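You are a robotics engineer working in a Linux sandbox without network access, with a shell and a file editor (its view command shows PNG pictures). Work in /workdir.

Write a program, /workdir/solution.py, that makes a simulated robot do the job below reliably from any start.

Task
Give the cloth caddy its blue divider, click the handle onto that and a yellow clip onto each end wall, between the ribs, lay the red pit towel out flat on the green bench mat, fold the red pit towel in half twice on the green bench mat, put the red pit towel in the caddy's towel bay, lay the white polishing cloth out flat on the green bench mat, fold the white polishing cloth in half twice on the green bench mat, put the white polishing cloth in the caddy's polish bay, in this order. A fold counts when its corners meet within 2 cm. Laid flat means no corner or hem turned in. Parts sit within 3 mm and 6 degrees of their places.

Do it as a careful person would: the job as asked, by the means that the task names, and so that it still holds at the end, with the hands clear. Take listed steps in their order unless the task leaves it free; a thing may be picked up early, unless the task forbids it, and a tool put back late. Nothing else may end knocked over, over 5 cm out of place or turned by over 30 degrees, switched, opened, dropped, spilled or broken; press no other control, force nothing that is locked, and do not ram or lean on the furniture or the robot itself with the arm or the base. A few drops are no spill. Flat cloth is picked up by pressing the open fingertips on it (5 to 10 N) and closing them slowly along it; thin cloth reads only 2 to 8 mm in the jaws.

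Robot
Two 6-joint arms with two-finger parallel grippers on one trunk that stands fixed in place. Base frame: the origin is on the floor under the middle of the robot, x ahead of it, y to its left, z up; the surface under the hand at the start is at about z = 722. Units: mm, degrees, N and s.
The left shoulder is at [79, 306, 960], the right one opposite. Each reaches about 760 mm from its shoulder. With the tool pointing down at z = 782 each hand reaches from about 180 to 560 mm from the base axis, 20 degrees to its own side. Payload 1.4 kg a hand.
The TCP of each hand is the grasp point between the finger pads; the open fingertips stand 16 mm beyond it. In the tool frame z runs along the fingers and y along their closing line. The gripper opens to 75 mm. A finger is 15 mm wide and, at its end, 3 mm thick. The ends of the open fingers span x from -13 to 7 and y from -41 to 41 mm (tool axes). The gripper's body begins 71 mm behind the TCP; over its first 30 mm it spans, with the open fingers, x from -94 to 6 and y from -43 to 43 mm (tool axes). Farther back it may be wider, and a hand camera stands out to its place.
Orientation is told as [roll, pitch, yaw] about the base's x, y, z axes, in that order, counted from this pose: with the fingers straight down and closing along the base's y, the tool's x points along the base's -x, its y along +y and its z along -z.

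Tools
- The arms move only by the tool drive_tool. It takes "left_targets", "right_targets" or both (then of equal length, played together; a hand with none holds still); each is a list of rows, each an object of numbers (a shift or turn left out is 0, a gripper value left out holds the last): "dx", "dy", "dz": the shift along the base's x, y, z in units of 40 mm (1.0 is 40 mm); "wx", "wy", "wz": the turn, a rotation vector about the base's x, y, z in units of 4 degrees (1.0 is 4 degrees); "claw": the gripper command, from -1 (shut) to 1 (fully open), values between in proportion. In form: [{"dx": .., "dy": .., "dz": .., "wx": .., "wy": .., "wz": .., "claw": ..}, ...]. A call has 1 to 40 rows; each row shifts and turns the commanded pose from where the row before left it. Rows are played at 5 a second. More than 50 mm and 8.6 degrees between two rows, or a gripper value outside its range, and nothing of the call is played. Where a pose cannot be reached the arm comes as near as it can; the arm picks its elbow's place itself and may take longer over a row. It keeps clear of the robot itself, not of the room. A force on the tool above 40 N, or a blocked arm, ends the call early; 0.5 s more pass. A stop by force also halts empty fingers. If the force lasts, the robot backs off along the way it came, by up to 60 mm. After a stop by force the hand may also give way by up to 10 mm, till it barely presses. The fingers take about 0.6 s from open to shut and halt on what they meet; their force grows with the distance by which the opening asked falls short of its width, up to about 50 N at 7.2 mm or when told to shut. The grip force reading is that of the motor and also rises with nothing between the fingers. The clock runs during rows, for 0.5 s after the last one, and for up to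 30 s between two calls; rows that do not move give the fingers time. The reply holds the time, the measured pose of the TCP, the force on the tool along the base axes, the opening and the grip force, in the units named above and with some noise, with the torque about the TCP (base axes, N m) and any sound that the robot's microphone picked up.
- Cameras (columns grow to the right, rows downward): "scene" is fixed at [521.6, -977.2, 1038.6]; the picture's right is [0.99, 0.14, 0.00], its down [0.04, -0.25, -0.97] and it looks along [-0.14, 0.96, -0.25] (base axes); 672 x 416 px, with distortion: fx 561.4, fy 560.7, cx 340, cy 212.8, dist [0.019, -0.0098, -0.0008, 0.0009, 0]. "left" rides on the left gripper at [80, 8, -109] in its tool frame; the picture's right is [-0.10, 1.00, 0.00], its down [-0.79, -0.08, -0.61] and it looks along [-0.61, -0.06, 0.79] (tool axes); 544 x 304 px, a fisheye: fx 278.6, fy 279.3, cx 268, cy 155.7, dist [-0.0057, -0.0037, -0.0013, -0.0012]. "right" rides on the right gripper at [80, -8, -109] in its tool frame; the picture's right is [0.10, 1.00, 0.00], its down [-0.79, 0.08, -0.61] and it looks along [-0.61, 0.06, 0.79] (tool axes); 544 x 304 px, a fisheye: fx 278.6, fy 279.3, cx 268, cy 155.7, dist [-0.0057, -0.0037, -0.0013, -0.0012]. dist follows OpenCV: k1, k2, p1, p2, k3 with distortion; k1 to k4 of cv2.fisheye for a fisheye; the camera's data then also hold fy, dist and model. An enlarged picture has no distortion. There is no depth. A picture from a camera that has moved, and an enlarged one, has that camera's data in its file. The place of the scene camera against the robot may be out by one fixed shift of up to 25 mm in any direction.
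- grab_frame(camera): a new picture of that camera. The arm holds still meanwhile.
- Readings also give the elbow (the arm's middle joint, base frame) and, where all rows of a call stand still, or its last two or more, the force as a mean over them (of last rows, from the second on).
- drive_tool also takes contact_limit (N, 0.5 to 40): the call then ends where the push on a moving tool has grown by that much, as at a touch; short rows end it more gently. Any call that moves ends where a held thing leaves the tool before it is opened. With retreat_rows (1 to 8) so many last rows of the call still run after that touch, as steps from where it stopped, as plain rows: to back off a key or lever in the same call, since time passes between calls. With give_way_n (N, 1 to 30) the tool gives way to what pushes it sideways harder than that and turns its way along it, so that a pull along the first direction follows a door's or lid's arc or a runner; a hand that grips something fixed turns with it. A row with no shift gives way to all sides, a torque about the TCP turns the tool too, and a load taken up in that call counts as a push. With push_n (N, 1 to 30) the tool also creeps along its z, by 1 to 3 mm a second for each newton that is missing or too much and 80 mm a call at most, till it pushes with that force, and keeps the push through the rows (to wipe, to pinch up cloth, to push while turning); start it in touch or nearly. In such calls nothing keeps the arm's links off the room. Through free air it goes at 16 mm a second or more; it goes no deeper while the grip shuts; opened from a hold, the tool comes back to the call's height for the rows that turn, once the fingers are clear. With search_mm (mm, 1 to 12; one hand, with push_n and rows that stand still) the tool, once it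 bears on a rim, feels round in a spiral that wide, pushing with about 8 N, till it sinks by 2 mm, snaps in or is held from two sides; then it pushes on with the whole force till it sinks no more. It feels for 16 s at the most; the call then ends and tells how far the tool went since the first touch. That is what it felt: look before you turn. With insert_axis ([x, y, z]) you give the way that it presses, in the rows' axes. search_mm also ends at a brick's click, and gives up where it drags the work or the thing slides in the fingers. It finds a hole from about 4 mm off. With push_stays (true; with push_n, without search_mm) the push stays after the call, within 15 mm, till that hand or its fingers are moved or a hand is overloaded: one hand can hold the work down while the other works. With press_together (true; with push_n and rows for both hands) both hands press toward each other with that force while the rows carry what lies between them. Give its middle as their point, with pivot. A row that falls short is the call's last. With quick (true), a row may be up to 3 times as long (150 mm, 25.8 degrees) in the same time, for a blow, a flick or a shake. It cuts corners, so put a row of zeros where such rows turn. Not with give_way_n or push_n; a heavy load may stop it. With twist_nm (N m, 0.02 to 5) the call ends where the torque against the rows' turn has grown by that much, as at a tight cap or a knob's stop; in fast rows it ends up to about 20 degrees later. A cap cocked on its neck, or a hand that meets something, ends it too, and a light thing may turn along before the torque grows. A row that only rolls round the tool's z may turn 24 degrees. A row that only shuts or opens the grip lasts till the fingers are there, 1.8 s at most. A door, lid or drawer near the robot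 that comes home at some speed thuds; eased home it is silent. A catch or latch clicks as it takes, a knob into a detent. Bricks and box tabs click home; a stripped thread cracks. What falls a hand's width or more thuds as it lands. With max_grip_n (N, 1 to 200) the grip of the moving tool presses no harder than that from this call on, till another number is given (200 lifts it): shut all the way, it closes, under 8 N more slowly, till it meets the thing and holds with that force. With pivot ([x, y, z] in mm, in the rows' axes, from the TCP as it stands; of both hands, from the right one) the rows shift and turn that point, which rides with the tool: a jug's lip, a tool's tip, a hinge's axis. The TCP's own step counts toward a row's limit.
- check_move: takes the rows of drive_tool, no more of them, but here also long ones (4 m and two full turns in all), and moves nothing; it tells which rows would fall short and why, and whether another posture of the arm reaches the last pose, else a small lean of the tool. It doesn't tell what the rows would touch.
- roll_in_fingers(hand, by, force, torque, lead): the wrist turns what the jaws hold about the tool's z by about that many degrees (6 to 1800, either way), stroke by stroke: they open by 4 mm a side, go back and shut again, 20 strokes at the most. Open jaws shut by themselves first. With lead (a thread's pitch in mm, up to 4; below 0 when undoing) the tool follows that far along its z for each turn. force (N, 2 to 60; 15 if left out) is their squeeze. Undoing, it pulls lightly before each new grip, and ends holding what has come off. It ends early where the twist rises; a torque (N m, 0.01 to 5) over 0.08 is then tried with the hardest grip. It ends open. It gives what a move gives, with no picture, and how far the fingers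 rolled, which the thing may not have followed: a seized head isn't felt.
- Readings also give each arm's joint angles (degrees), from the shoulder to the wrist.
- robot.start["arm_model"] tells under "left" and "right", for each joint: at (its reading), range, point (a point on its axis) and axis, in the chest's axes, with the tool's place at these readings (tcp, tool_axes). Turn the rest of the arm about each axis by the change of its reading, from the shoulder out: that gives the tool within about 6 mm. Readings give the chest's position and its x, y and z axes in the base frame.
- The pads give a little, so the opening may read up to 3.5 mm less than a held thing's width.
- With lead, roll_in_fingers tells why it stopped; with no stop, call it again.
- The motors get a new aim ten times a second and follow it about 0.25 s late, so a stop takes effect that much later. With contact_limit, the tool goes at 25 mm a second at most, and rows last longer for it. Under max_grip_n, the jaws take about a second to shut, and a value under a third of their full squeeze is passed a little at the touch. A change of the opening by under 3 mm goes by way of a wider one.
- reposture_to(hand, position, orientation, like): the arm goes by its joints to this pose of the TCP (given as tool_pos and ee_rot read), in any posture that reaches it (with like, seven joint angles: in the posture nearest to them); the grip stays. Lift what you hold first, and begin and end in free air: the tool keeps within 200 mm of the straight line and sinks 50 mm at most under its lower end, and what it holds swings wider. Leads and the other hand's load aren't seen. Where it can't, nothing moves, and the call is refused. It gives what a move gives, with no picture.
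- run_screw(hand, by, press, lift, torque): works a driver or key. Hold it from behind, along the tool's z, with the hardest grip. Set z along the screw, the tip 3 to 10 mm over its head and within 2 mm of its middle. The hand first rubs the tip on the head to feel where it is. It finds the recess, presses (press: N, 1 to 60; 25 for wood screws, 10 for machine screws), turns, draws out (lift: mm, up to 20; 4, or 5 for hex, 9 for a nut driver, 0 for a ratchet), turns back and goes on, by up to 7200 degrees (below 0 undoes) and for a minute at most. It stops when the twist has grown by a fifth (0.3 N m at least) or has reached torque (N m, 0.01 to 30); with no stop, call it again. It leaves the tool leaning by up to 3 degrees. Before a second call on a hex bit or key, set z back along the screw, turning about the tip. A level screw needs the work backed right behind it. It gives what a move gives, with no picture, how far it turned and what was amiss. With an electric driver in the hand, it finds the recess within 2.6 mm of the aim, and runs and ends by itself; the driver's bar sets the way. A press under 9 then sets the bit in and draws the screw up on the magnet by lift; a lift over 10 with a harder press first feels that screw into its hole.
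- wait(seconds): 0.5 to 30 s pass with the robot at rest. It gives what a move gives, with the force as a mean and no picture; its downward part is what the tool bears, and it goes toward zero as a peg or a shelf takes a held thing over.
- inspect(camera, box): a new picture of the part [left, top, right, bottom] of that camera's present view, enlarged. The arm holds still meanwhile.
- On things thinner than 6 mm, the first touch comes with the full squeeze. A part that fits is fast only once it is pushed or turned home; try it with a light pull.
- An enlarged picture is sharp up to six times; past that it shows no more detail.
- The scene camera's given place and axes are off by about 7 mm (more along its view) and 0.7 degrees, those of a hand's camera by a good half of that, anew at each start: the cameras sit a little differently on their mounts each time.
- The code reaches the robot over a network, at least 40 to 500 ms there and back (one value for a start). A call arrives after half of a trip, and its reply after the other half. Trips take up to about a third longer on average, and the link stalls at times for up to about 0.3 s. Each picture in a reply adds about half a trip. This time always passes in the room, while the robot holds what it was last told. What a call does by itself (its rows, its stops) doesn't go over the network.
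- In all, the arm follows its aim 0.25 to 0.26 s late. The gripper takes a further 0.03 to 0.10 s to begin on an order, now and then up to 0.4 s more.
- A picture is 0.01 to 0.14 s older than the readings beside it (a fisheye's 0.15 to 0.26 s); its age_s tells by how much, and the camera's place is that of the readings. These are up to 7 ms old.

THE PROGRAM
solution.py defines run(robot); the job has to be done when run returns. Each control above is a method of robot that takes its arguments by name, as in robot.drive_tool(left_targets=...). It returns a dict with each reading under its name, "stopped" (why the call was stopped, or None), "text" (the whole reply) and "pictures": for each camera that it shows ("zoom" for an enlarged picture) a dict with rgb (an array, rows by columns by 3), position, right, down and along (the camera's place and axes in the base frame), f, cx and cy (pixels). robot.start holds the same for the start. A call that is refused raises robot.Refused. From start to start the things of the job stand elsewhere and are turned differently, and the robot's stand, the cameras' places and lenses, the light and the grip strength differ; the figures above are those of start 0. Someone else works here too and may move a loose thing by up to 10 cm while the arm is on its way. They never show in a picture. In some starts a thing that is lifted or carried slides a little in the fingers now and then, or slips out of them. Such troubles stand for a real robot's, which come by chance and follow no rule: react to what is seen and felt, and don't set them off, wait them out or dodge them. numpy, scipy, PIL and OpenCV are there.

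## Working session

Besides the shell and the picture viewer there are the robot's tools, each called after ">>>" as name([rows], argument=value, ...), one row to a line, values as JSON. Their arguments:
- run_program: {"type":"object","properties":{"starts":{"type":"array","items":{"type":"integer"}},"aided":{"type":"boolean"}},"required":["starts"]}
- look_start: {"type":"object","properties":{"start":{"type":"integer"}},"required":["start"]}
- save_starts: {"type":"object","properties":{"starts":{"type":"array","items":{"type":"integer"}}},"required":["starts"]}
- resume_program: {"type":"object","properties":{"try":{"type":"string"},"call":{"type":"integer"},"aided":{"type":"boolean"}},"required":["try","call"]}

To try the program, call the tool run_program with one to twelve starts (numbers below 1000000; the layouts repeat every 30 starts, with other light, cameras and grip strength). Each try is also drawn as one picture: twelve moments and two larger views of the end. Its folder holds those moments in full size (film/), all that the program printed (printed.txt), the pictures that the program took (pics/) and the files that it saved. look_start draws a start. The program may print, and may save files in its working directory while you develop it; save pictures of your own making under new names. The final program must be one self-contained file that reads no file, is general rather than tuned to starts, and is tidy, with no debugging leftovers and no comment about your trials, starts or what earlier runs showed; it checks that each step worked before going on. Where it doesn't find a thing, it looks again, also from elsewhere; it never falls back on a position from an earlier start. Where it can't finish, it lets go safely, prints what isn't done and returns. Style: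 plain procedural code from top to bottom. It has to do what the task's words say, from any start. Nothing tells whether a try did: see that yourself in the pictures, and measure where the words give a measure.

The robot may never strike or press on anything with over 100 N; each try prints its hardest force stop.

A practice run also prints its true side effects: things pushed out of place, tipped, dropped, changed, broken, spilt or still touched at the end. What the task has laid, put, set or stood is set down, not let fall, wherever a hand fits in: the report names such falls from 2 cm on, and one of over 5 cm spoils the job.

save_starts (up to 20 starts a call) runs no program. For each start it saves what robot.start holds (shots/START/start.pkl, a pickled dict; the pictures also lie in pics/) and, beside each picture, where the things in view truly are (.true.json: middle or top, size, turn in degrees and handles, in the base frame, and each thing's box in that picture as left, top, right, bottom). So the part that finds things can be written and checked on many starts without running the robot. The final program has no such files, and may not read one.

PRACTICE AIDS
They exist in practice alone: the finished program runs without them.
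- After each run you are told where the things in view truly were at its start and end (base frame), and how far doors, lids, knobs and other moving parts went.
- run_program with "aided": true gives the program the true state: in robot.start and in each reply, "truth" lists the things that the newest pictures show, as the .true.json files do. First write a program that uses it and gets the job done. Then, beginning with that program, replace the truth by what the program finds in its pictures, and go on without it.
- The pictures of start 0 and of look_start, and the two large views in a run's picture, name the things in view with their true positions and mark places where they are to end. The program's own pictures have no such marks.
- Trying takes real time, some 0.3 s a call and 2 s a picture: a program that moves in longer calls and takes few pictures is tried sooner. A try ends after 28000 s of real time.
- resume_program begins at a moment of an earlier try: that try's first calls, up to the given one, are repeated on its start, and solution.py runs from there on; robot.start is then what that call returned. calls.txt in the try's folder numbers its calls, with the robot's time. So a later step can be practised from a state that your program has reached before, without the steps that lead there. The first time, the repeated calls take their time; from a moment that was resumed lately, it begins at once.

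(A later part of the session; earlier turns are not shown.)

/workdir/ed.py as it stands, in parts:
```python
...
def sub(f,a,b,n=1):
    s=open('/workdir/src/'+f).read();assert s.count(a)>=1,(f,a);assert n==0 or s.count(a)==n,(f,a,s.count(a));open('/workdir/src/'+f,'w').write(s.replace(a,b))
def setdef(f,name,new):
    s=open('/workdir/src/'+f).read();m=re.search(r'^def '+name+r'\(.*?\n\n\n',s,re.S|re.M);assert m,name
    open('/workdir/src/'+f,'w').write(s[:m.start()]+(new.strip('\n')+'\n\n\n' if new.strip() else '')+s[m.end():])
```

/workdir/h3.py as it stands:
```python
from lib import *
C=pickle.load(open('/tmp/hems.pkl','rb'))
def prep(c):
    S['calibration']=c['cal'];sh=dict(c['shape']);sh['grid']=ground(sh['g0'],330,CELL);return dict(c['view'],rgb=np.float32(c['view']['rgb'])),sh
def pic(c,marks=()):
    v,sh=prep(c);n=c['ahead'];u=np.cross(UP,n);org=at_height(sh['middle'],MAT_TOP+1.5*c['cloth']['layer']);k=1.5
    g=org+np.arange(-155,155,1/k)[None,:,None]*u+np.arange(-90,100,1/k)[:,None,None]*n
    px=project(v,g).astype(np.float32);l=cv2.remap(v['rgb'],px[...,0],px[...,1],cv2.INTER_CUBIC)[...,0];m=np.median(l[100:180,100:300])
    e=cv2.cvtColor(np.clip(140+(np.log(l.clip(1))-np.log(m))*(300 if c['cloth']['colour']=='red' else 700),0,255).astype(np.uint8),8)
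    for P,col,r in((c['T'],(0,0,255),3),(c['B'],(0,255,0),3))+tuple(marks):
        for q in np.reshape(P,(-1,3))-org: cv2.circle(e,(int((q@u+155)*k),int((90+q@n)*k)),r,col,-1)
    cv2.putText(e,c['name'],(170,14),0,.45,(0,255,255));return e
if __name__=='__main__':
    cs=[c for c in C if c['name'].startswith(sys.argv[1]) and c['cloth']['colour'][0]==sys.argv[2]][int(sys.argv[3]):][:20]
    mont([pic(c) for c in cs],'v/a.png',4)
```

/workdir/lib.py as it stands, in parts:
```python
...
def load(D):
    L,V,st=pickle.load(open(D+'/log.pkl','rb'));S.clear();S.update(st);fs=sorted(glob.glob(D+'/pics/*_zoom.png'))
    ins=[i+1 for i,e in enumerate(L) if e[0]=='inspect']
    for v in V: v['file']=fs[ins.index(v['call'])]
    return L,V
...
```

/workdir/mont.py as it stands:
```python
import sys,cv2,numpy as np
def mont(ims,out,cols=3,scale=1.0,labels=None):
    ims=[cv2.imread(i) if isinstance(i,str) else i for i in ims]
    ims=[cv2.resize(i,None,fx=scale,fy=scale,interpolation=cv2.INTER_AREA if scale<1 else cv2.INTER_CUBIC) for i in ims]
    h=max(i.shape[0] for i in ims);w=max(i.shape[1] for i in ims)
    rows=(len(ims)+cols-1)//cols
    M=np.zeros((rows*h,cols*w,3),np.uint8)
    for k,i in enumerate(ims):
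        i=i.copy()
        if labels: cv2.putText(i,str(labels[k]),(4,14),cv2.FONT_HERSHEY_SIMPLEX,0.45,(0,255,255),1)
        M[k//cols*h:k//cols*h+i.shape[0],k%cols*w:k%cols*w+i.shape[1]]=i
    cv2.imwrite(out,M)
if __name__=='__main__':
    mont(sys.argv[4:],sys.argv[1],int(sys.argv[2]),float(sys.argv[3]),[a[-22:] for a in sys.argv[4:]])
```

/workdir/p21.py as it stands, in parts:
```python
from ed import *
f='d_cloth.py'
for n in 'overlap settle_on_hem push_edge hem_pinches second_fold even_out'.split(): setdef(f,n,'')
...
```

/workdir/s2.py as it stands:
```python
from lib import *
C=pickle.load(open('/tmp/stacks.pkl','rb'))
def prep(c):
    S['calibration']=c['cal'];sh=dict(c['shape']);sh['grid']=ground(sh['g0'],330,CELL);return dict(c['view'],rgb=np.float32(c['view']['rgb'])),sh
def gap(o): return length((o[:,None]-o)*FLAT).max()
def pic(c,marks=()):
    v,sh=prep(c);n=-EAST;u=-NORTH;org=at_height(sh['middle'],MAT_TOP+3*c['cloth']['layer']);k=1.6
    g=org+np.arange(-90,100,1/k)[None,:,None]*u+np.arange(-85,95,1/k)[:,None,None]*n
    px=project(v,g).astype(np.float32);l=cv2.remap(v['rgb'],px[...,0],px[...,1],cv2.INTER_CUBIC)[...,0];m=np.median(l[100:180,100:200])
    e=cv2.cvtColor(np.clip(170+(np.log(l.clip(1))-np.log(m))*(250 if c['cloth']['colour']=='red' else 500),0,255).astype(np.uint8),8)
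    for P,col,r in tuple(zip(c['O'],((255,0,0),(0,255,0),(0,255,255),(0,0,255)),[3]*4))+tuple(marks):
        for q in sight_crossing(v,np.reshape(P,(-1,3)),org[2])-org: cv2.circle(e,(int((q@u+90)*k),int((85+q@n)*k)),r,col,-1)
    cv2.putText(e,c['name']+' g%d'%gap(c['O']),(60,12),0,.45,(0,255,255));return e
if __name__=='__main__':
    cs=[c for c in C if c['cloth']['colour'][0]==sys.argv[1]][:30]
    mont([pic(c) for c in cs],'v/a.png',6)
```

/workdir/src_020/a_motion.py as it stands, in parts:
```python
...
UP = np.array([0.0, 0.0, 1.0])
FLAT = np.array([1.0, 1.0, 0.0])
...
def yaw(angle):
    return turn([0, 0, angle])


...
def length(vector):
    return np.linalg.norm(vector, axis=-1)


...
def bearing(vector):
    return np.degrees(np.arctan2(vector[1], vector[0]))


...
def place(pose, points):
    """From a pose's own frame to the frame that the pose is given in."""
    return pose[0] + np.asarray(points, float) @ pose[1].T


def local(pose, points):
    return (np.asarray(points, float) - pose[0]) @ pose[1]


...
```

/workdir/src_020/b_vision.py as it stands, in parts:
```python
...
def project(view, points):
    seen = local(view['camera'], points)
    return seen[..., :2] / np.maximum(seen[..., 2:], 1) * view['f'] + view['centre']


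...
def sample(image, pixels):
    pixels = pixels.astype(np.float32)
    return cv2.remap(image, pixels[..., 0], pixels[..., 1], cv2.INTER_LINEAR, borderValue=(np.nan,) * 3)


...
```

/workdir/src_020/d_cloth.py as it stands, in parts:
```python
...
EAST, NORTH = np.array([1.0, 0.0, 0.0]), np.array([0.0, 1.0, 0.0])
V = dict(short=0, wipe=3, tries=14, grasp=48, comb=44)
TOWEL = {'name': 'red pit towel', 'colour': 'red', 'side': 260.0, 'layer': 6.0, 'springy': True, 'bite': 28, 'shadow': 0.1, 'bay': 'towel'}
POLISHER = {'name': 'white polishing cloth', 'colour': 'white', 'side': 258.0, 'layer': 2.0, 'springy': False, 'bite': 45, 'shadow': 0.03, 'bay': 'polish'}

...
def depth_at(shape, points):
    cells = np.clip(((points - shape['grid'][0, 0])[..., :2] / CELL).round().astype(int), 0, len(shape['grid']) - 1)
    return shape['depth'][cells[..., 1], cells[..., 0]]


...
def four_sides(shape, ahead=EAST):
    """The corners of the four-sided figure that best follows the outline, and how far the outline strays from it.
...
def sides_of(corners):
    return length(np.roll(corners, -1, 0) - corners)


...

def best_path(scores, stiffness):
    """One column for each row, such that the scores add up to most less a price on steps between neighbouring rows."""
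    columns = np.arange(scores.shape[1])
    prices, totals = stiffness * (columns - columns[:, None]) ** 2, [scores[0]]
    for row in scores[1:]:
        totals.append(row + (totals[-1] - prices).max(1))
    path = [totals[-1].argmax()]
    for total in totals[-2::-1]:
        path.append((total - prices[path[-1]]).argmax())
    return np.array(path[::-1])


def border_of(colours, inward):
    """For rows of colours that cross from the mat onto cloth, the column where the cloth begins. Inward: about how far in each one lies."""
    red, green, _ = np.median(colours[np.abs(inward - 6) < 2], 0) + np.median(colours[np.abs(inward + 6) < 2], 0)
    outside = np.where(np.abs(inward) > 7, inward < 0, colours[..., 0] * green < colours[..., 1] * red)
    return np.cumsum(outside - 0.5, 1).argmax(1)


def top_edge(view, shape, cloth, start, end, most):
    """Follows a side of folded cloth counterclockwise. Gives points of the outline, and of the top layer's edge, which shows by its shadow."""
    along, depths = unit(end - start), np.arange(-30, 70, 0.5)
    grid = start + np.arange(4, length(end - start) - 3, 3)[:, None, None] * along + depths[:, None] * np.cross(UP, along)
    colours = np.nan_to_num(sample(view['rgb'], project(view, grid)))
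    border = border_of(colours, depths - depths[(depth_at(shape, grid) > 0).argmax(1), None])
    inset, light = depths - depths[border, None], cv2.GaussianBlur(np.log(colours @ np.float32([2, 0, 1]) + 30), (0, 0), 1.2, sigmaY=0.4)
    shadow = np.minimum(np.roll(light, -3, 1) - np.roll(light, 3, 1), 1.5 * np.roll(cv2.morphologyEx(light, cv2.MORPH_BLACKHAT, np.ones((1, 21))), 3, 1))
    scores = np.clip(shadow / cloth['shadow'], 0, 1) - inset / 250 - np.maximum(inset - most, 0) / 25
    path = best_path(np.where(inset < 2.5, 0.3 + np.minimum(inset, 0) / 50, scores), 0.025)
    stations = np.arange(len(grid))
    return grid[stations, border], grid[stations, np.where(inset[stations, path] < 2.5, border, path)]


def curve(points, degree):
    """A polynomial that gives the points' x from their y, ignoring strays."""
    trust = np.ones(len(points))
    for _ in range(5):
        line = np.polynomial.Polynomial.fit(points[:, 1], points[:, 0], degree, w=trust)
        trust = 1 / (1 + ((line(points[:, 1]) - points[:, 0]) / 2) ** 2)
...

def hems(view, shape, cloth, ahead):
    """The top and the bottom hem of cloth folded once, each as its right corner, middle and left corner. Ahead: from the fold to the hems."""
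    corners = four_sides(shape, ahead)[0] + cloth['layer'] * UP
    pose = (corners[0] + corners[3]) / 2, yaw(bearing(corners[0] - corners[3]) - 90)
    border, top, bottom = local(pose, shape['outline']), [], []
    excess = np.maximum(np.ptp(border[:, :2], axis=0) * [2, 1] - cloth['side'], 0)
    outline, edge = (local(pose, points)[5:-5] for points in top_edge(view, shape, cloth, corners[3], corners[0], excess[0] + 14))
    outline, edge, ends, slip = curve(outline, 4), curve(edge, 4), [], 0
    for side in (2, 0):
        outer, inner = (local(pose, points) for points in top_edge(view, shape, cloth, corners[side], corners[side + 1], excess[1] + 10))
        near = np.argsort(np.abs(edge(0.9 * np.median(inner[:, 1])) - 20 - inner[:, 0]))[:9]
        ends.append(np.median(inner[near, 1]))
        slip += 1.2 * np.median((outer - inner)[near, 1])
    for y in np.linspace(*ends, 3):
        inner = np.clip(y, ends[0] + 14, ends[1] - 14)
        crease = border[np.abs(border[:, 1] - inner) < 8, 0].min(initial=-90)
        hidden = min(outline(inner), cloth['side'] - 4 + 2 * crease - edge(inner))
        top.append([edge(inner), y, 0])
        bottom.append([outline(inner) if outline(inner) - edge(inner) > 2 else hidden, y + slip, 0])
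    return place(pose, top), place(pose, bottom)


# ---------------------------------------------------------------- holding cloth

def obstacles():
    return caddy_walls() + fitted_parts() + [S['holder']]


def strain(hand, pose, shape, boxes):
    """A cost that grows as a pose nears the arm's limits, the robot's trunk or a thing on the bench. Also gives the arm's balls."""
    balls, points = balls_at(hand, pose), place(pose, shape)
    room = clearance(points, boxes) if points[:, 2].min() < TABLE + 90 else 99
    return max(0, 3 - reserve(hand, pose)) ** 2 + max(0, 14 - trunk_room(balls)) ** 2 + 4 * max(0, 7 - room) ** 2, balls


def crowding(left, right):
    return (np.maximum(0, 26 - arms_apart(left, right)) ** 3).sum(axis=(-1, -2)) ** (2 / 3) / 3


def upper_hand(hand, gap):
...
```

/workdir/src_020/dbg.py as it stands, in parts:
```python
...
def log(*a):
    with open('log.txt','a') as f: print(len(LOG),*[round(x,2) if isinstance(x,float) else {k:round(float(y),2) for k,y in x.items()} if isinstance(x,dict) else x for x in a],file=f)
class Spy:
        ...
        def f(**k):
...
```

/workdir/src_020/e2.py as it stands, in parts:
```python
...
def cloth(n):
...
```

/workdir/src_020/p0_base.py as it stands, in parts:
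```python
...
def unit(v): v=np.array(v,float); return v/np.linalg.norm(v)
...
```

View /workdir/v/b.png

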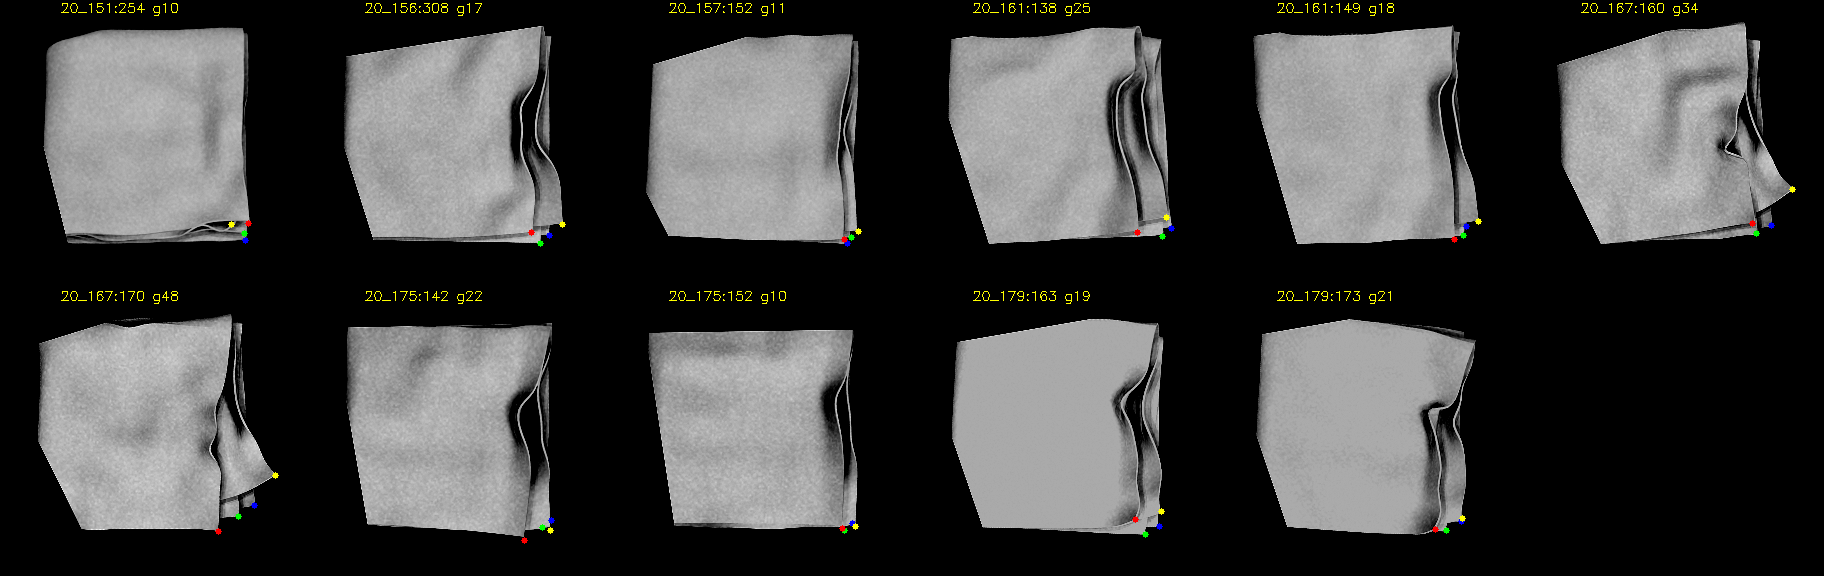

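View /workdir/v/a.png

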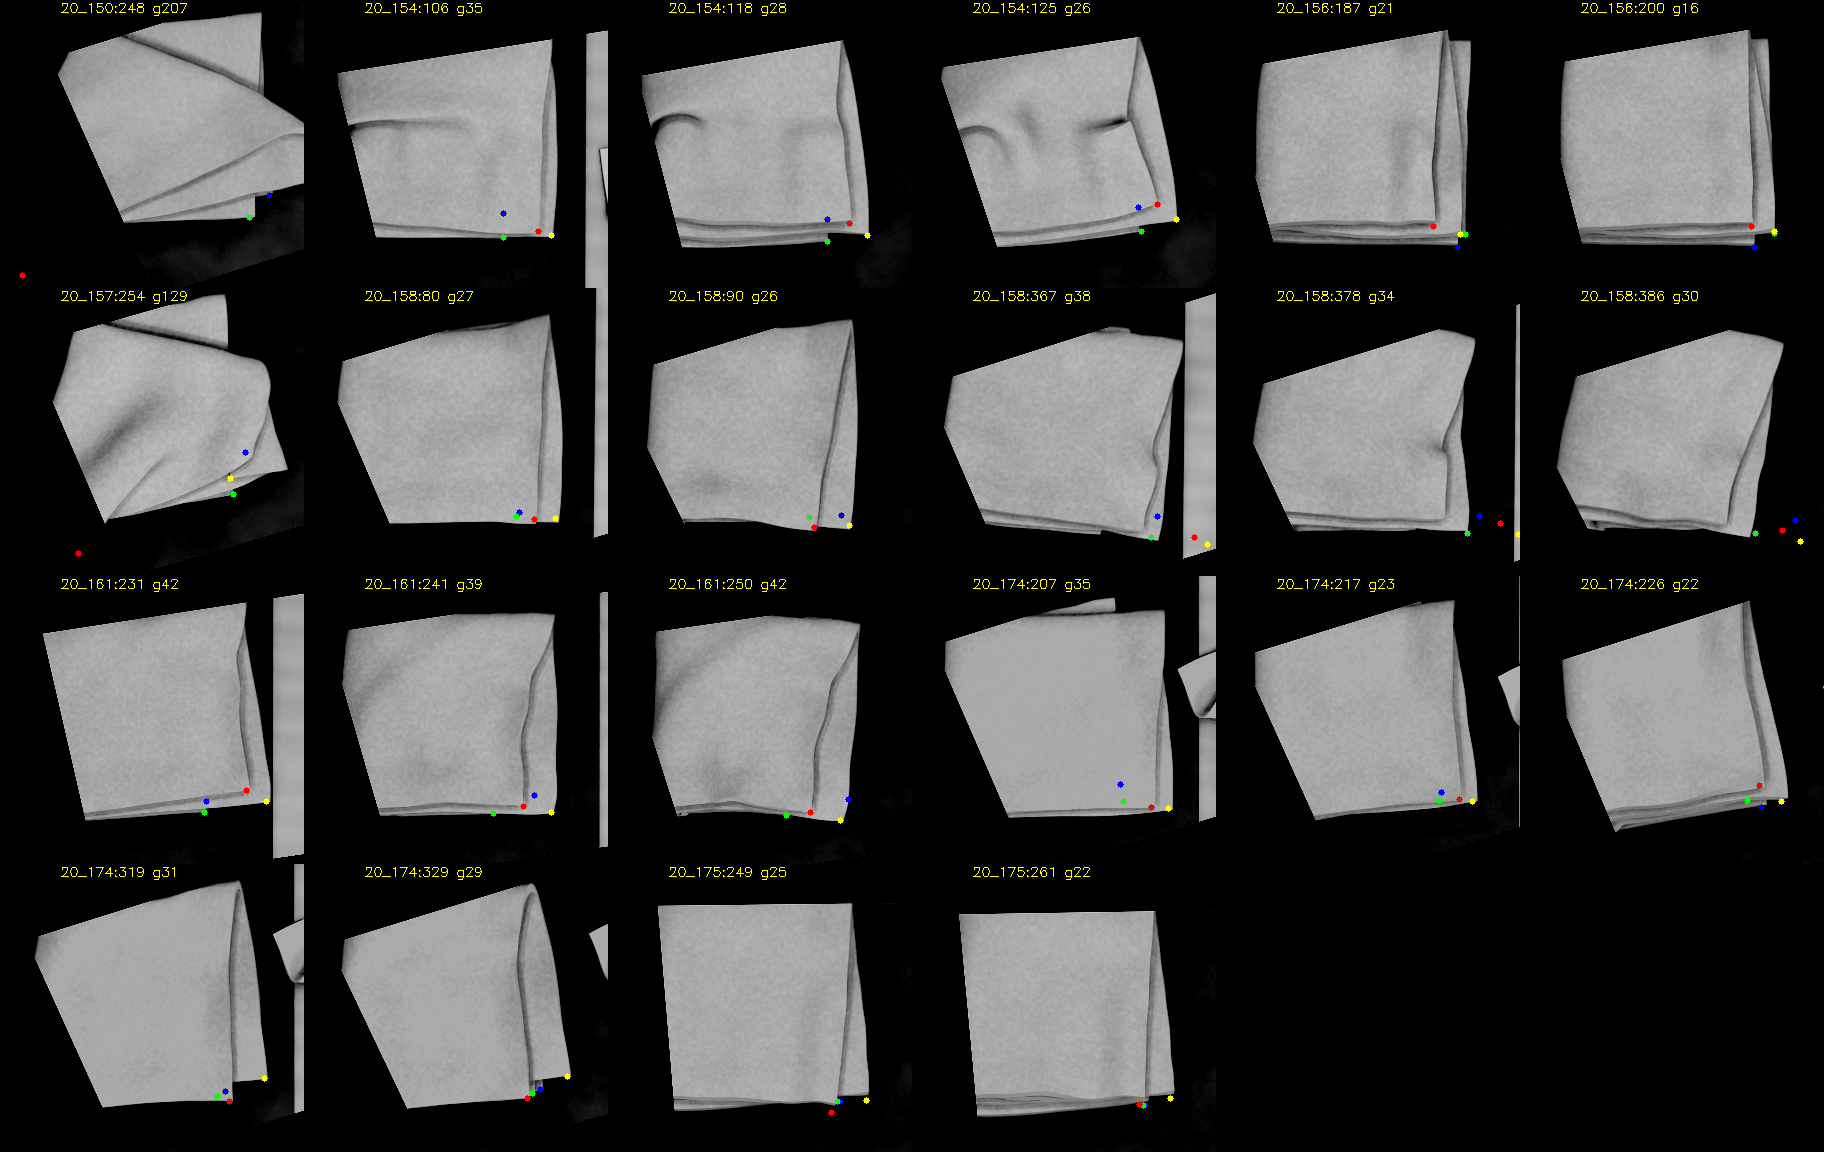

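```bash
cd /workdir; cat > s3.py <<'E'
from s2 import *
B=np.c_[-NORTH,-EAST];f=lambda P:''.join('(%3d,%3d)'%tuple(p) for p in (np.reshape(P,(-1,3))@B).round())
for c in C:
    if '158:3' in c['name']: continue
    v,sh=prep(c);cs,st=four_sides(sh,-NORTH);O=c['O'];w=unit(cs[3]-cs[2]);n=np.cross(w,UP);b=(sh['outline']-cs[2])@np.c_[w,n];cr=b[abs(b[:,1]+22)<10,0].min();q=(O-cs[2])@w-cr
    print(c['name'],c['cloth']['colour'][0],'gap %3d'%gap(O),'open %.2f'%sh['open'],'stray %2d'%min(st,99),sides_of(cs).round().astype(int),'moved',f(O[:2]-c['O0'][:2]),'sum out %d in %d'%(q[0]+q[3],q[1]+q[2]),f(O[1:]-O[0]),'strip',f(c['O0'][2]-c['O0'][3]))
E
python3 s3.py
```

```text
20_150:248 r gap 207 open 0.33 stray 32 [ 94 188 269 122] moved (  0,  1)(-13,  9) sum out 209 in 399 (-14, 15)( 34, -8)(-164, 53) strip (  0, 11)
20_151:254 w gap  10 open 0.26 stray  6 [127 134 130 136] moved (  1,  1)( -1,  3) sum out 258 in 247 ( -1, -3)(-10, -4)(  0, -5) strip ( -2, -3)
20_154:106 r gap  35 open 0.26 stray  4 [133 117 146 135] moved ( -3,  3)( -5,  5) sum out 249 in 261 ( -1, 16)( 32, 15)( 19, 13) strip (  0,  8)
20_154:118 r gap  28 open 0.27 stray  5 [128 124 145 144] moved (-18, -5)(-19, -2) sum out 251 in 263 (  0, 17)( 26, 11)( 13,  9) strip (  0,  8)
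20_154:125 r gap  26 open 0.26 stray  6 [128 123 146 140] moved (-24,-10)(-24, -8) sum out 252 in 265 (  1, 16)( 25,  8)( 10,  0) strip (  0,  8)
20_156:187 r gap  21 open 0.26 stray  8 [132 127 133 137] moved (  0,  0)(  0,  0) sum out 246 in 267 (  4, -4)(  0, -1)(-17, -5) strip (  5,  7)
20_156:200 r gap  16 open 0.26 stray  6 [129 127 136 134] moved (  0,  0)(  8, -1) sum out 247 in 274 ( 12, -5)( 11, -3)( -4, -5) strip (  5,  7)
20_156:308 w gap  17 open 0.26 stray  7 [124 128 137 135] moved (  0,  0)( -7,  3) sum out 247 in 258 ( -6,  5)(  4, -7)(-13, -2) strip ( -1,  4)
20_157:152 w gap  11 open 0.26 stray  3 [128 128 132 129] moved (  0,  0)( -4,  1) sum out 254 in 266 (  2, -4)(  6, -8)( -4, -3) strip (  5,  4)
20_157:254 r gap 129 open 0.28 stray 20 [ 91 168 202 119] moved (  0,  0)(-17, 18) sum out 186 in 277 ( -8, 28)(-13, 19)(-111, 67) strip (  8, 11)
20_158:80 r gap  27 open 0.27 stray  4 [134 121 151 127] moved (  0,  0)( -3,  2) sum out 249 in 265 ( -3,  3)( 24,  4)(  5,  5) strip (  0,  3)
20_158:90 r gap  26 open 0.25 stray  3 [127 124 136 127] moved (  0,  0)(-22,  1) sum out 242 in 244 (-22,  2)(  4,  7)(-20,  8) strip (  0,  3)
20_161:138 w gap  25 open 0.27 stray  6 [133 129 137 131] moved (  0,  0)( -5,  5) sum out 252 in 265 ( -6,  5)( -6, -7)(-25,  2) strip ( -2, -3)
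20_161:149 w gap  18 open 0.26 stray  7 [122 131 136 132] moved (  0,  0)( -1,  6) sum out 249 in 263 ( -2,  6)(  4, -3)(-11,  8) strip ( -2, -3)
20_161:231 r gap  42 open 0.28 stray  4 [135 128 153 129] moved (  0,  0)( -2,  2) sum out 248 in 263 ( -2,  7)( 40,  0)( 21, -6) strip (  0, 10)
20_161:241 r gap  39 open 0.26 stray  4 [131 130 141 127] moved (  0,  0)(-27,  7) sum out 243 in 239 (-27, 12)( 12, 11)(-11,  7) strip (  0, 10)
20_161:250 r gap  42 open 0.24 stray  4 [128 129 128 124] moved ( -2,  0)(-43,  6) sum out 236 in 217 (-41, 11)( -5, 14)(-27,  9) strip (  0, 10)
20_167:160 w gap  34 open 0.26 stray 10 [123 125 136 134] moved ( -3,  0)( -7,  4) sum out 244 in 262 ( -9,  5)( 13,-22)(-13, -1) strip ( -5, -5)
20_167:170 w gap  48 open 0.26 stray 11 [122 128 142 134] moved ( -3,  0)( -8,  6) sum out 249 in 274 (-10,  7)( 12,-18)(-23, 16) strip ( -5, -5)
20_174:207 r gap  35 open 0.28 stray  5 [138 126 147 135] moved (  0,  1)( -2,  2) sum out 248 in 264 (  1, 11)( 32, 16)( 16, 15) strip (  2,  1)
20_174:217 r gap  23 open 0.26 stray  3 [125 131 141 128] moved (  0,  1)( -5, -4) sum out 244 in 256 ( -2,  5)( 21,  6)(  7,  5) strip (  2,  1)
20_174:226 r gap  22 open 0.26 stray  5 [118 138 139 133] moved (  0,  1)(-12,-11) sum out 242 in 248 ( -9, -2)( 13, -4)( -2, -4) strip (  2,  1)
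20_174:319 r gap  31 open 0.28 stray  9 [135 126 154 134] moved (  1,  0)( -4,  3) sum out 250 in 269 ( -6,  3)( 23, -8)( -1,  6) strip ( -3, -9)
20_174:329 r gap  29 open 0.27 stray 10 [127 128 147 133] moved (  0, -1)( -5,  2) sum out 245 in 266 ( -6,  3)( 15, -8)(-11,  6) strip ( -3, -9)
20_175:142 w gap  22 open 0.26 stray  4 [124 125 133 136] moved (  0,  1)(  0,  1) sum out 251 in 260 ( -7,  4)( -3,  6)(-19, 12) strip (  6,  2)
20_175:152 w gap  10 open 0.25 stray  4 [124 125 131 130] moved (  0,  1)(  1,  1) sum out 249 in 253 ( -6,  4)(  1,  2)( -9,  3) strip (  6,  2)
20_175:249 r gap  25 open 0.27 stray  3 [123 134 144 129] moved (  0,  0)(  1,  2) sum out 245 in 266 ( -3,  3)( 14,  5)( -9, 15) strip ( -1,-10)
20_175:261 r gap  22 open 0.27 stray  4 [124 137 142 134] moved (  0,  0)(  1,  2) sum out 241 in 260 ( -3,  3)( 13,  1)( -8,  8) strip ( -1,-10)
20_179:163 w gap  19 open 0.26 stray  5 [127 130 132 136] moved (  0,  0)( -3,  3) sum out 248 in 258 ( -9,  5)(  0, -9)(-19, -4) strip ( -1, -5)
20_179:173 w gap  21 open 0.26 stray  7 [128 135 132 129] moved (  0,  0)( -3,  4) sum out 244 in 256 ( -9,  6)(  0, -2)(-21,  4) strip ( -1, -5)
```

```bash
cd /workdir; cat > edit1.py <<'E'
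from ed import *
f='d_cloth.py'
setdef(f,'best_path','')
setdef(f,'curve','')
setdef(f,'top_edge','''
def top_edge(view, shape, cloth, start, end, most):
    """Follows a side of folded cloth counterclockwise. Gives points of the outline, and of the top layer's edge, which shows by its shadow."""
    along, depths = unit(end - start), np.arange(-36, 70, 0.5)
    line = start + np.arange(6, length(end - start) - 5)[:, None] * along
    grid = line[:, None] + depths[:, None] * np.cross(UP, along)
    colours = cv2.blur(np.nan_to_num(sample(view['rgb'], project(view, grid))), (1, 5))[2::4]
    border = depths[border_of(colours, depths - depths[(depth_at(shape, grid[2::4]) > 0).argmax(1), None])]
    inset, light = depths - border[:, None], cv2.GaussianBlur(np.log(colours @ np.float32([2, 0, 1]) + 30), (7, 1), 1)
    sharp, soft = (np.roll(light, -span, 1) - np.roll(light, span, 1) for span in (3, 9))
    trough = 2 * np.roll(cv2.morphologyEx(light, cv2.MORPH_BLACKHAT, np.ones((1, 21))), 3, 1) + (inset > 6)
    steps = np.clip(np.minimum(sharp - np.maximum(soft, 0) / 3, trough) / cloth['shadow'], -0.3, 1) - inset / 300 - np.maximum(inset - most, 0) / 25
    scores = cv2.blur(cv2.dilate(np.where(inset < 2.5, 0.4 * (inset > -1.5), steps), np.ones((1, 5))), (3, 1))
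    share, curves = np.linspace(0, 1, len(border)), np.mgrid[-24:58:1.0, -24:58:1.0, -9:10:1.5].reshape(3, -1).T  # both ends and the bow
    curves = curves[(np.abs(curves[:, 0] - curves[:, 1]) < 8 + len(border)) & (np.abs(curves[:, 2]) < len(border) / 6)]
    paths = curves @ [1 - share, share, 4 * share * (1 - share)]
    totals = scores[np.arange(len(border)), (2 * (paths - depths[0])).round().astype(int)].mean(1) - np.abs(curves[:, 2]) / 250
    return [line[2::4] + np.outer(path, np.cross(UP, along)) for path in (border, np.maximum(border, paths[totals.argmax()]))]
''')
setdef(f,'hems','''
def hems(view, shape, cloth, ahead):
    """The top and the bottom hem of cloth folded once, each as its right and its left corner. Ahead: from the fold to the hems.

    Where the top half hides the bottom hem, that is placed by the length of cloth left for it."""
    corners = four_sides(shape, ahead)[0] + 1.5 * cloth['layer'] * UP
    pose = (corners[0] + corners[3]) / 2, yaw(bearing(corners[0] - corners[3]) - 90)
    border, reaches, margins = local(pose, shape['outline']), [], []
    excess = np.maximum(np.ptp(border[:, :2], axis=0) * [2, 1] - cloth['side'], 0)
    outline, edge = local(pose, top_edge(view, shape, cloth, corners[3], corners[0], excess[0] + 16))
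    ends = np.percentile(border[border[:, 0] > -70, 1], [2, 98])
    for y in ends + [20, -20]:
        near = np.argsort(np.abs(edge[:, 1] - y))[:5]
        reaches.append(np.median(edge[near, 0]))
        shown, width = np.median((outline - edge)[near, 0]), reaches[-1] - border[np.abs(border[:, 1] - y) < 8, 0].min()
        margins.append(shown if shown > 2 else min(0, cloth['side'] - cloth['layer'] - 2 * width))
    sides = [local(pose, top_edge(view, shape, cloth, corners[side], corners[side + 1], excess[1] + 6))[..., 1] for side in (0, 2)]
    shown = sum(np.median((outer - inner)[part]) for (outer, inner), part in zip(sides, (slice(4, 14), slice(-14, -4))))
    most = max(0, np.ptp(ends) + PM - cloth['side'])
    slip = PK * (margins[0] - margins[1]) + np.clip(PS * shown, -most, most)
    FE.append([margins[0] - margins[1], shown, np.ptp(ends) - cloth['side']])
    top = np.c_[reaches, ends - [min(slip, 0), max(slip, 0)], [0, 0]]
    return place(pose, top), place(pose, top + np.c_[margins, [slip, slip], [0, 0]])


def loose_corners(view, shape, cloth, way):
    """Of cloth folded twice: the top layer's corner, and the two points beside it where the layers below reach farthest."""
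    corners = four_sides(shape, way)[0] + (3 * cloth['layer'] + 4) * UP
    pose = corners[3], yaw(bearing(way))
    side = local(pose, top_edge(view, shape, cloth, corners[3] + 85 * unit(corners[2] - corners[3]), corners[3] + 10 * unit(corners[2] - corners[3]), 30))
    end = local(pose, top_edge(view, shape, cloth, corners[3], corners[3] + 50 * unit(corners[0] - corners[3]), 40))
    top = np.zeros(3)
    for _ in range(3):
        top[0] = np.interp(top[1] + 4, end[1, :, 1], end[1, :, 0])
        top[1] = np.interp(top[0] - 4, side[1, :, 0], side[1, :, 1])
    outline = local(pose, shape['outline'])
    outline = outline[(outline[:, 0] > top[0] - 6) & (outline[:, 1] < top[1] + 30)]
    return place(pose, [top, *outline[(outline @ np.array([[1, -0.4, 0], [0.4, -1, 0]]).T).argmax(0)]] if len(outline) else [top] * 3)
''')
sub(f,"'shadow': 0.1,","'shadow': 0.08,");sub(f,"'shadow': 0.03,","'shadow': 0.04,")
E
python3 edit1.py
cat > h6.py <<'E'
from h3 import *
import lib
lib.PM=6;lib.PK=.2;lib.PS=.8;lib.FE=[];Y=[];K=[]
for c in C:
    v,sh=prep(c);t,b=hems(v,sh,c['cloth']|dict(shadow=.08 if c['cloth']['springy'] else .04),c['ahead']);u=unit((t[1]-t[0])*FLAT);Y.append(((c['B']-c['T'])@u).mean());K.append((c['cloth']['colour'][0]+str(int(c['ahead'][0]))))
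F=np.array(lib.FE);Y=np.array(Y);K=np.array(K)
for pm in(2,6,30):
  for pk,ps in((.45,0),(0,1.3),(.2,.8),(.3,.6),(.15,1)):
    m=np.maximum(0,F[:,2]+pm);e=pk*F[:,0]+np.clip(ps*F[:,1],-m,m)-Y
    print(pm,pk,ps,[(k,round(np.median(e[K==k]),1).item(),round(np.sqrt((e[K==k].clip(-15,15)**2).mean()),1).item()) for k in('r1','w1','r-1','w-1')])
E
python3 h6.py
cat > s4.py <<'E'
from s2 import *
B=np.c_[-NORTH,-EAST];f=lambda P:''.join('(%3d,%3d)'%tuple(p) for p in (np.reshape(P,(-1,3))@B).round());ims=[]
for c in C:
    if '158:3' in c['name']: continue
    v,sh=prep(c);O=c['O'];q=loose_corners(v,sh,c['cloth']|dict(shadow=.08 if c['cloth']['springy'] else .04),-NORTH)
    print(c['name'],c['cloth']['colour'][0],'gap %3d est %3d'%(gap(O),gap(np.r_[q,c['O0'][:2]])),'top err',f(q[0]-O[3]),f(q[1:]-O[0]),'true',f(O[1:]-O[0]));ims.append(pic(c,((q[:1],(255,0,255),2),(q[1:],(255,255,0),2))))
mont(ims,'v/a.png',6)
E
python3 s4.py
```

```text
2 0.45 0 [('r1', -1.9, 3.7), ('w1', 0.4, 5.0), ('r-1', 3.9, 5.5), ('w-1', 1.1, 5.2)]
2 0 1.3 [('r1', -2.4, 5.6), ('w1', -1.4, 4.4), ('r-1', 0.5, 3.6), ('w-1', -0.4, 4.6)]
2 0.2 0.8 [('r1', -2.7, 4.6), ('w1', -0.8, 4.0), ('r-1', 1.9, 3.8), ('w-1', -0.4, 4.4)]
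2 0.3 0.6 [('r1', -2.4, 4.4), ('w1', -0.4, 4.1), ('r-1', 3.0, 4.3), ('w-1', 0.4, 4.4)]
2 0.15 1 [('r1', -2.9, 4.9), ('w1', -1.1, 3.9), ('r-1', 1.4, 3.6), ('w-1', -0.8, 4.5)]
6 0.45 0 [('r1', -1.9, 3.7), ('w1', 0.4, 5.0), ('r-1', 3.9, 5.5), ('w-1', 1.1, 5.2)]
6 0 1.3 [('r1', -4.5, 6.1), ('w1', -1.6, 5.0), ('r-1', 0.5, 3.5), ('w-1', -1.3, 4.9)]
6 0.2 0.8 [('r1', -3.3, 4.8), ('w1', -0.8, 4.1), ('r-1', 1.9, 3.8), ('w-1', -0.4, 4.3)]
6 0.3 0.6 [('r1', -3.2, 4.5), ('w1', -0.4, 4.1), ('r-1', 3.0, 4.3), ('w-1', 0.4, 4.4)]
6 0.15 1 [('r1', -4.0, 5.2), ('w1', -1.1, 4.2), ('r-1', 1.4, 3.6), ('w-1', -0.8, 4.4)]
30 0.45 0 [('r1', -1.9, 3.7), ('w1', 0.4, 5.0), ('r-1', 3.9, 5.5), ('w-1', 1.1, 5.2)]
30 0 1.3 [('r1', -5.2, 6.6), ('w1', -1.6, 5.1), ('r-1', 0.5, 3.5), ('w-1', -1.3, 5.0)]
30 0.2 0.8 [('r1', -3.5, 4.9), ('w1', -0.8, 4.1), ('r-1', 1.9, 3.8), ('w-1', -0.4, 4.3)]
30 0.3 0.6 [('r1', -3.4, 4.5), ('w1', -0.4, 4.1), ('r-1', 3.0, 4.3), ('w-1', 0.4, 4.4)]
30 0.15 1 [('r1', -4.5, 5.5), ('w1', -1.1, 4.2), ('r-1', 1.4, 3.6), ('w-1', -0.8, 4.4)]
20_150:248 r gap 207 est  48 top err (183,-91) ( 32,-10)( 30, -9) true (-14, 15)( 34, -8)(-164, 53)
20_151:254 w gap  10 est   9 top err (  2, -3) ( -1, -3)( -3,  0) true ( -1, -3)(-10, -4)(  0, -5)
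20_154:106 r gap  35 est  30 top err ( -1,  4) ( 28, 14)( 26, 15) true ( -1, 16)( 32, 15)( 19, 13)
20_154:118 r gap  28 est  14 top err (  0,  1) ( 23, 12)( 22, 14) true (  0, 17)( 26, 11)( 13,  9)
20_154:125 r gap  26 est  27 top err ( -2,  2) ( 21,  8)( 21,  9) true (  1, 16)( 25,  8)( 10,  0)
20_156:187 r gap  21 est  21 top err (  0,  5) (  2, -7)( -5,  3) true (  4, -4)(  0, -1)(-17, -5)
20_156:200 r gap  16 est  19 top err (  2,  5) ( 11, -8)( -5,  3) true ( 12, -5)( 11, -3)( -4, -5)
20_156:308 w gap  17 est  22 top err (  1, -3) (  6,-10)(-11,  4) true ( -6,  5)(  4, -7)(-13, -2)
20_157:152 w gap  11 est  12 top err (  0,  2) (  4,-10)( -3, -2) true (  2, -4)(  6, -8)( -4, -3)
20_157:254 r gap 129 est  25 top err (129,-64) ( 23, 11)( 22, 12) true ( -8, 28)(-13, 19)(-111, 67)
20_158:80 r gap  27 est  22 top err (  2,  2) ( 23,  3)( 21,  5) true ( -3,  3)( 24,  4)(  5,  5)
20_158:90 r gap  26 est  22 top err (  2,  0) (  4,  5)(  1,  8) true (-22,  2)(  4,  7)(-20,  8)
20_161:138 w gap  25 est  22 top err (  3,  2) ( -2, -4)( -9,  3) true ( -6,  5)( -6, -7)(-25,  2)
20_161:149 w gap  18 est  19 top err (  2, -1) (  5, -6)( -8,  5) true ( -2,  6)(  4, -3)(-11,  8)
20_161:231 r gap  42 est  38 top err (  0,  1) ( 37, -5)( 34, -1) true ( -2,  7)( 40,  0)( 21, -6)
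20_161:241 r gap  39 est  20 top err (  1, -1) ( 10,  7)(  7, 10) true (-27, 12)( 12, 11)(-11,  7)
20_161:250 r gap  42 est  30 top err (  1,  3) ( -6, 11)( -7, 13) true (-41, 11)( -5, 14)(-27,  9)
20_167:160 w gap  34 est  35 top err (  2,  0) ( 14,-24)( -9,  3) true ( -9,  5)( 13,-22)(-13, -1)
20_167:170 w gap  48 est  50 top err (  2, -7) ( 13,-20)(-24, 14) true (-10,  7)( 12,-18)(-23, 16)
20_174:207 r gap  35 est  33 top err (  2,  1) ( 30, 14)( 28, 16) true (  1, 11)( 32, 16)( 16, 15)
20_174:217 r gap  23 est  20 top err (  2,  1) ( 20,  3)( 17,  5) true ( -2,  5)( 21,  6)(  7,  5)
20_174:226 r gap  22 est  16 top err (  3, -1) ( 13, -4)( 12, -2) true ( -9, -2)( 13, -4)( -2, -4)
20_174:319 r gap  31 est  26 top err (  2, -3) ( 23,-10)(  1,  4) true ( -6,  3)( 23, -8)( -1,  6)
20_174:329 r gap  29 est  31 top err (  2, -2) ( 16,-12)(-11,  4) true ( -6,  3)( 15, -8)(-11,  6)
20_175:142 w gap  22 est  21 top err ( -1, -5) ( -2,  1)( -5,  4) true ( -7,  4)( -3,  6)(-19, 12)
20_175:152 w gap  10 est  11 top err ( -2, -1) (  0, -2)( -5,  1) true ( -6,  4)(  1,  2)( -9,  3)
20_175:249 r gap  25 est  21 top err (  4, -8) ( 14, -4)( 12, -1) true ( -3,  3)( 14,  5)( -9, 15)
20_175:261 r gap  22 est  18 top err (  5, -5) ( 13, -7)(  9, -4) true ( -3,  3)( 13,  1)( -8,  8)
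20_179:163 w gap  19 est  12 top err ( 10,  9) ( -3, -2)(-12,  3) true ( -9,  5)(  0, -9)(-19, -4)
20_179:173 w gap  21 est  15 top err (  9,  2) (  0, -3)(-12,  4) true ( -9,  6)(  0, -2)(-21,  4)
```

```bash
cd /workdir; cat t54.py; cat > t70.py <<'E'
from lib import *
ims=[];names=[]
for d in sorted(sum([glob.glob(f'runs/{b}_start*') for b in sys.argv[1:]],[])):
    if not os.path.exists(d+'/log.pkl'): continue
    L,Vs=load(d)
    for v in Vs:
        if v['hand']=='left' and any('stow' in e[4] for e in L[max(0,v['call']-4):v['call']]): ims.append(v['file']);names.append(d[5:]+':%d'%v['call'])
print(len(ims));mont(ims[-15:],'v/a.png',5,.66,names[-15:])
E
python3 t70.py 015 018 019 020
```

```text
from lib import *
ims=[];names=[]
for a in sys.argv[2:]:
    d=f'runs/{sys.argv[1]}_start{a}';L,Vs=load(d)
    for i,e in enumerate(L[:-1]):
        if 'stow' in e[4] and 'stow' not in L[i+1][4]:
            v=full([v for v in Vs if v['call']>i][0]);n=[v for v in Vs if 'cloth' in v and v['call']<=i][-1]['cloth']['name']
            t=[t for t in L[v['call']-1][2]['truth'] if t['name']==n][0];c=np.array([t for e in L for t in e[2].get('truth',[]) if t['name']=='cloth caddy'][0]['centre'])
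            off=frame('mat')[0]+[25,268,0]-c*FLAT;m=np.array(t['centre'])+off
            if m[1]<c[1]-130: continue
            m=at_height(c+off+[89 if n[0]=='r' else -89,0,0],745);g=ground(m,120,.75).transpose(1,0,2)[::-1,::-1];im=np.ascontiguousarray(np.uint8(np.nan_to_num(sample(v['rgb'],project(v,g))))[...,::-1])
            for p in np.array(t['own_corners'])+off: p=sight_crossing(v,p,745);cv2.circle(im,(int(160-(p-m)[1]/.75),int(160-(p-m)[0]/.75)),3,(255,0,0),-1)
            ims.append(im);names.append('%s:%d %.2f %d'%(a,v['call'],t['lies_open'],t['top_z']))
while len(ims)%6: ims.append(ims[0]*0);names.append('')
mont(ims,'/workdir/v/a.png',6,1,names)
23
```

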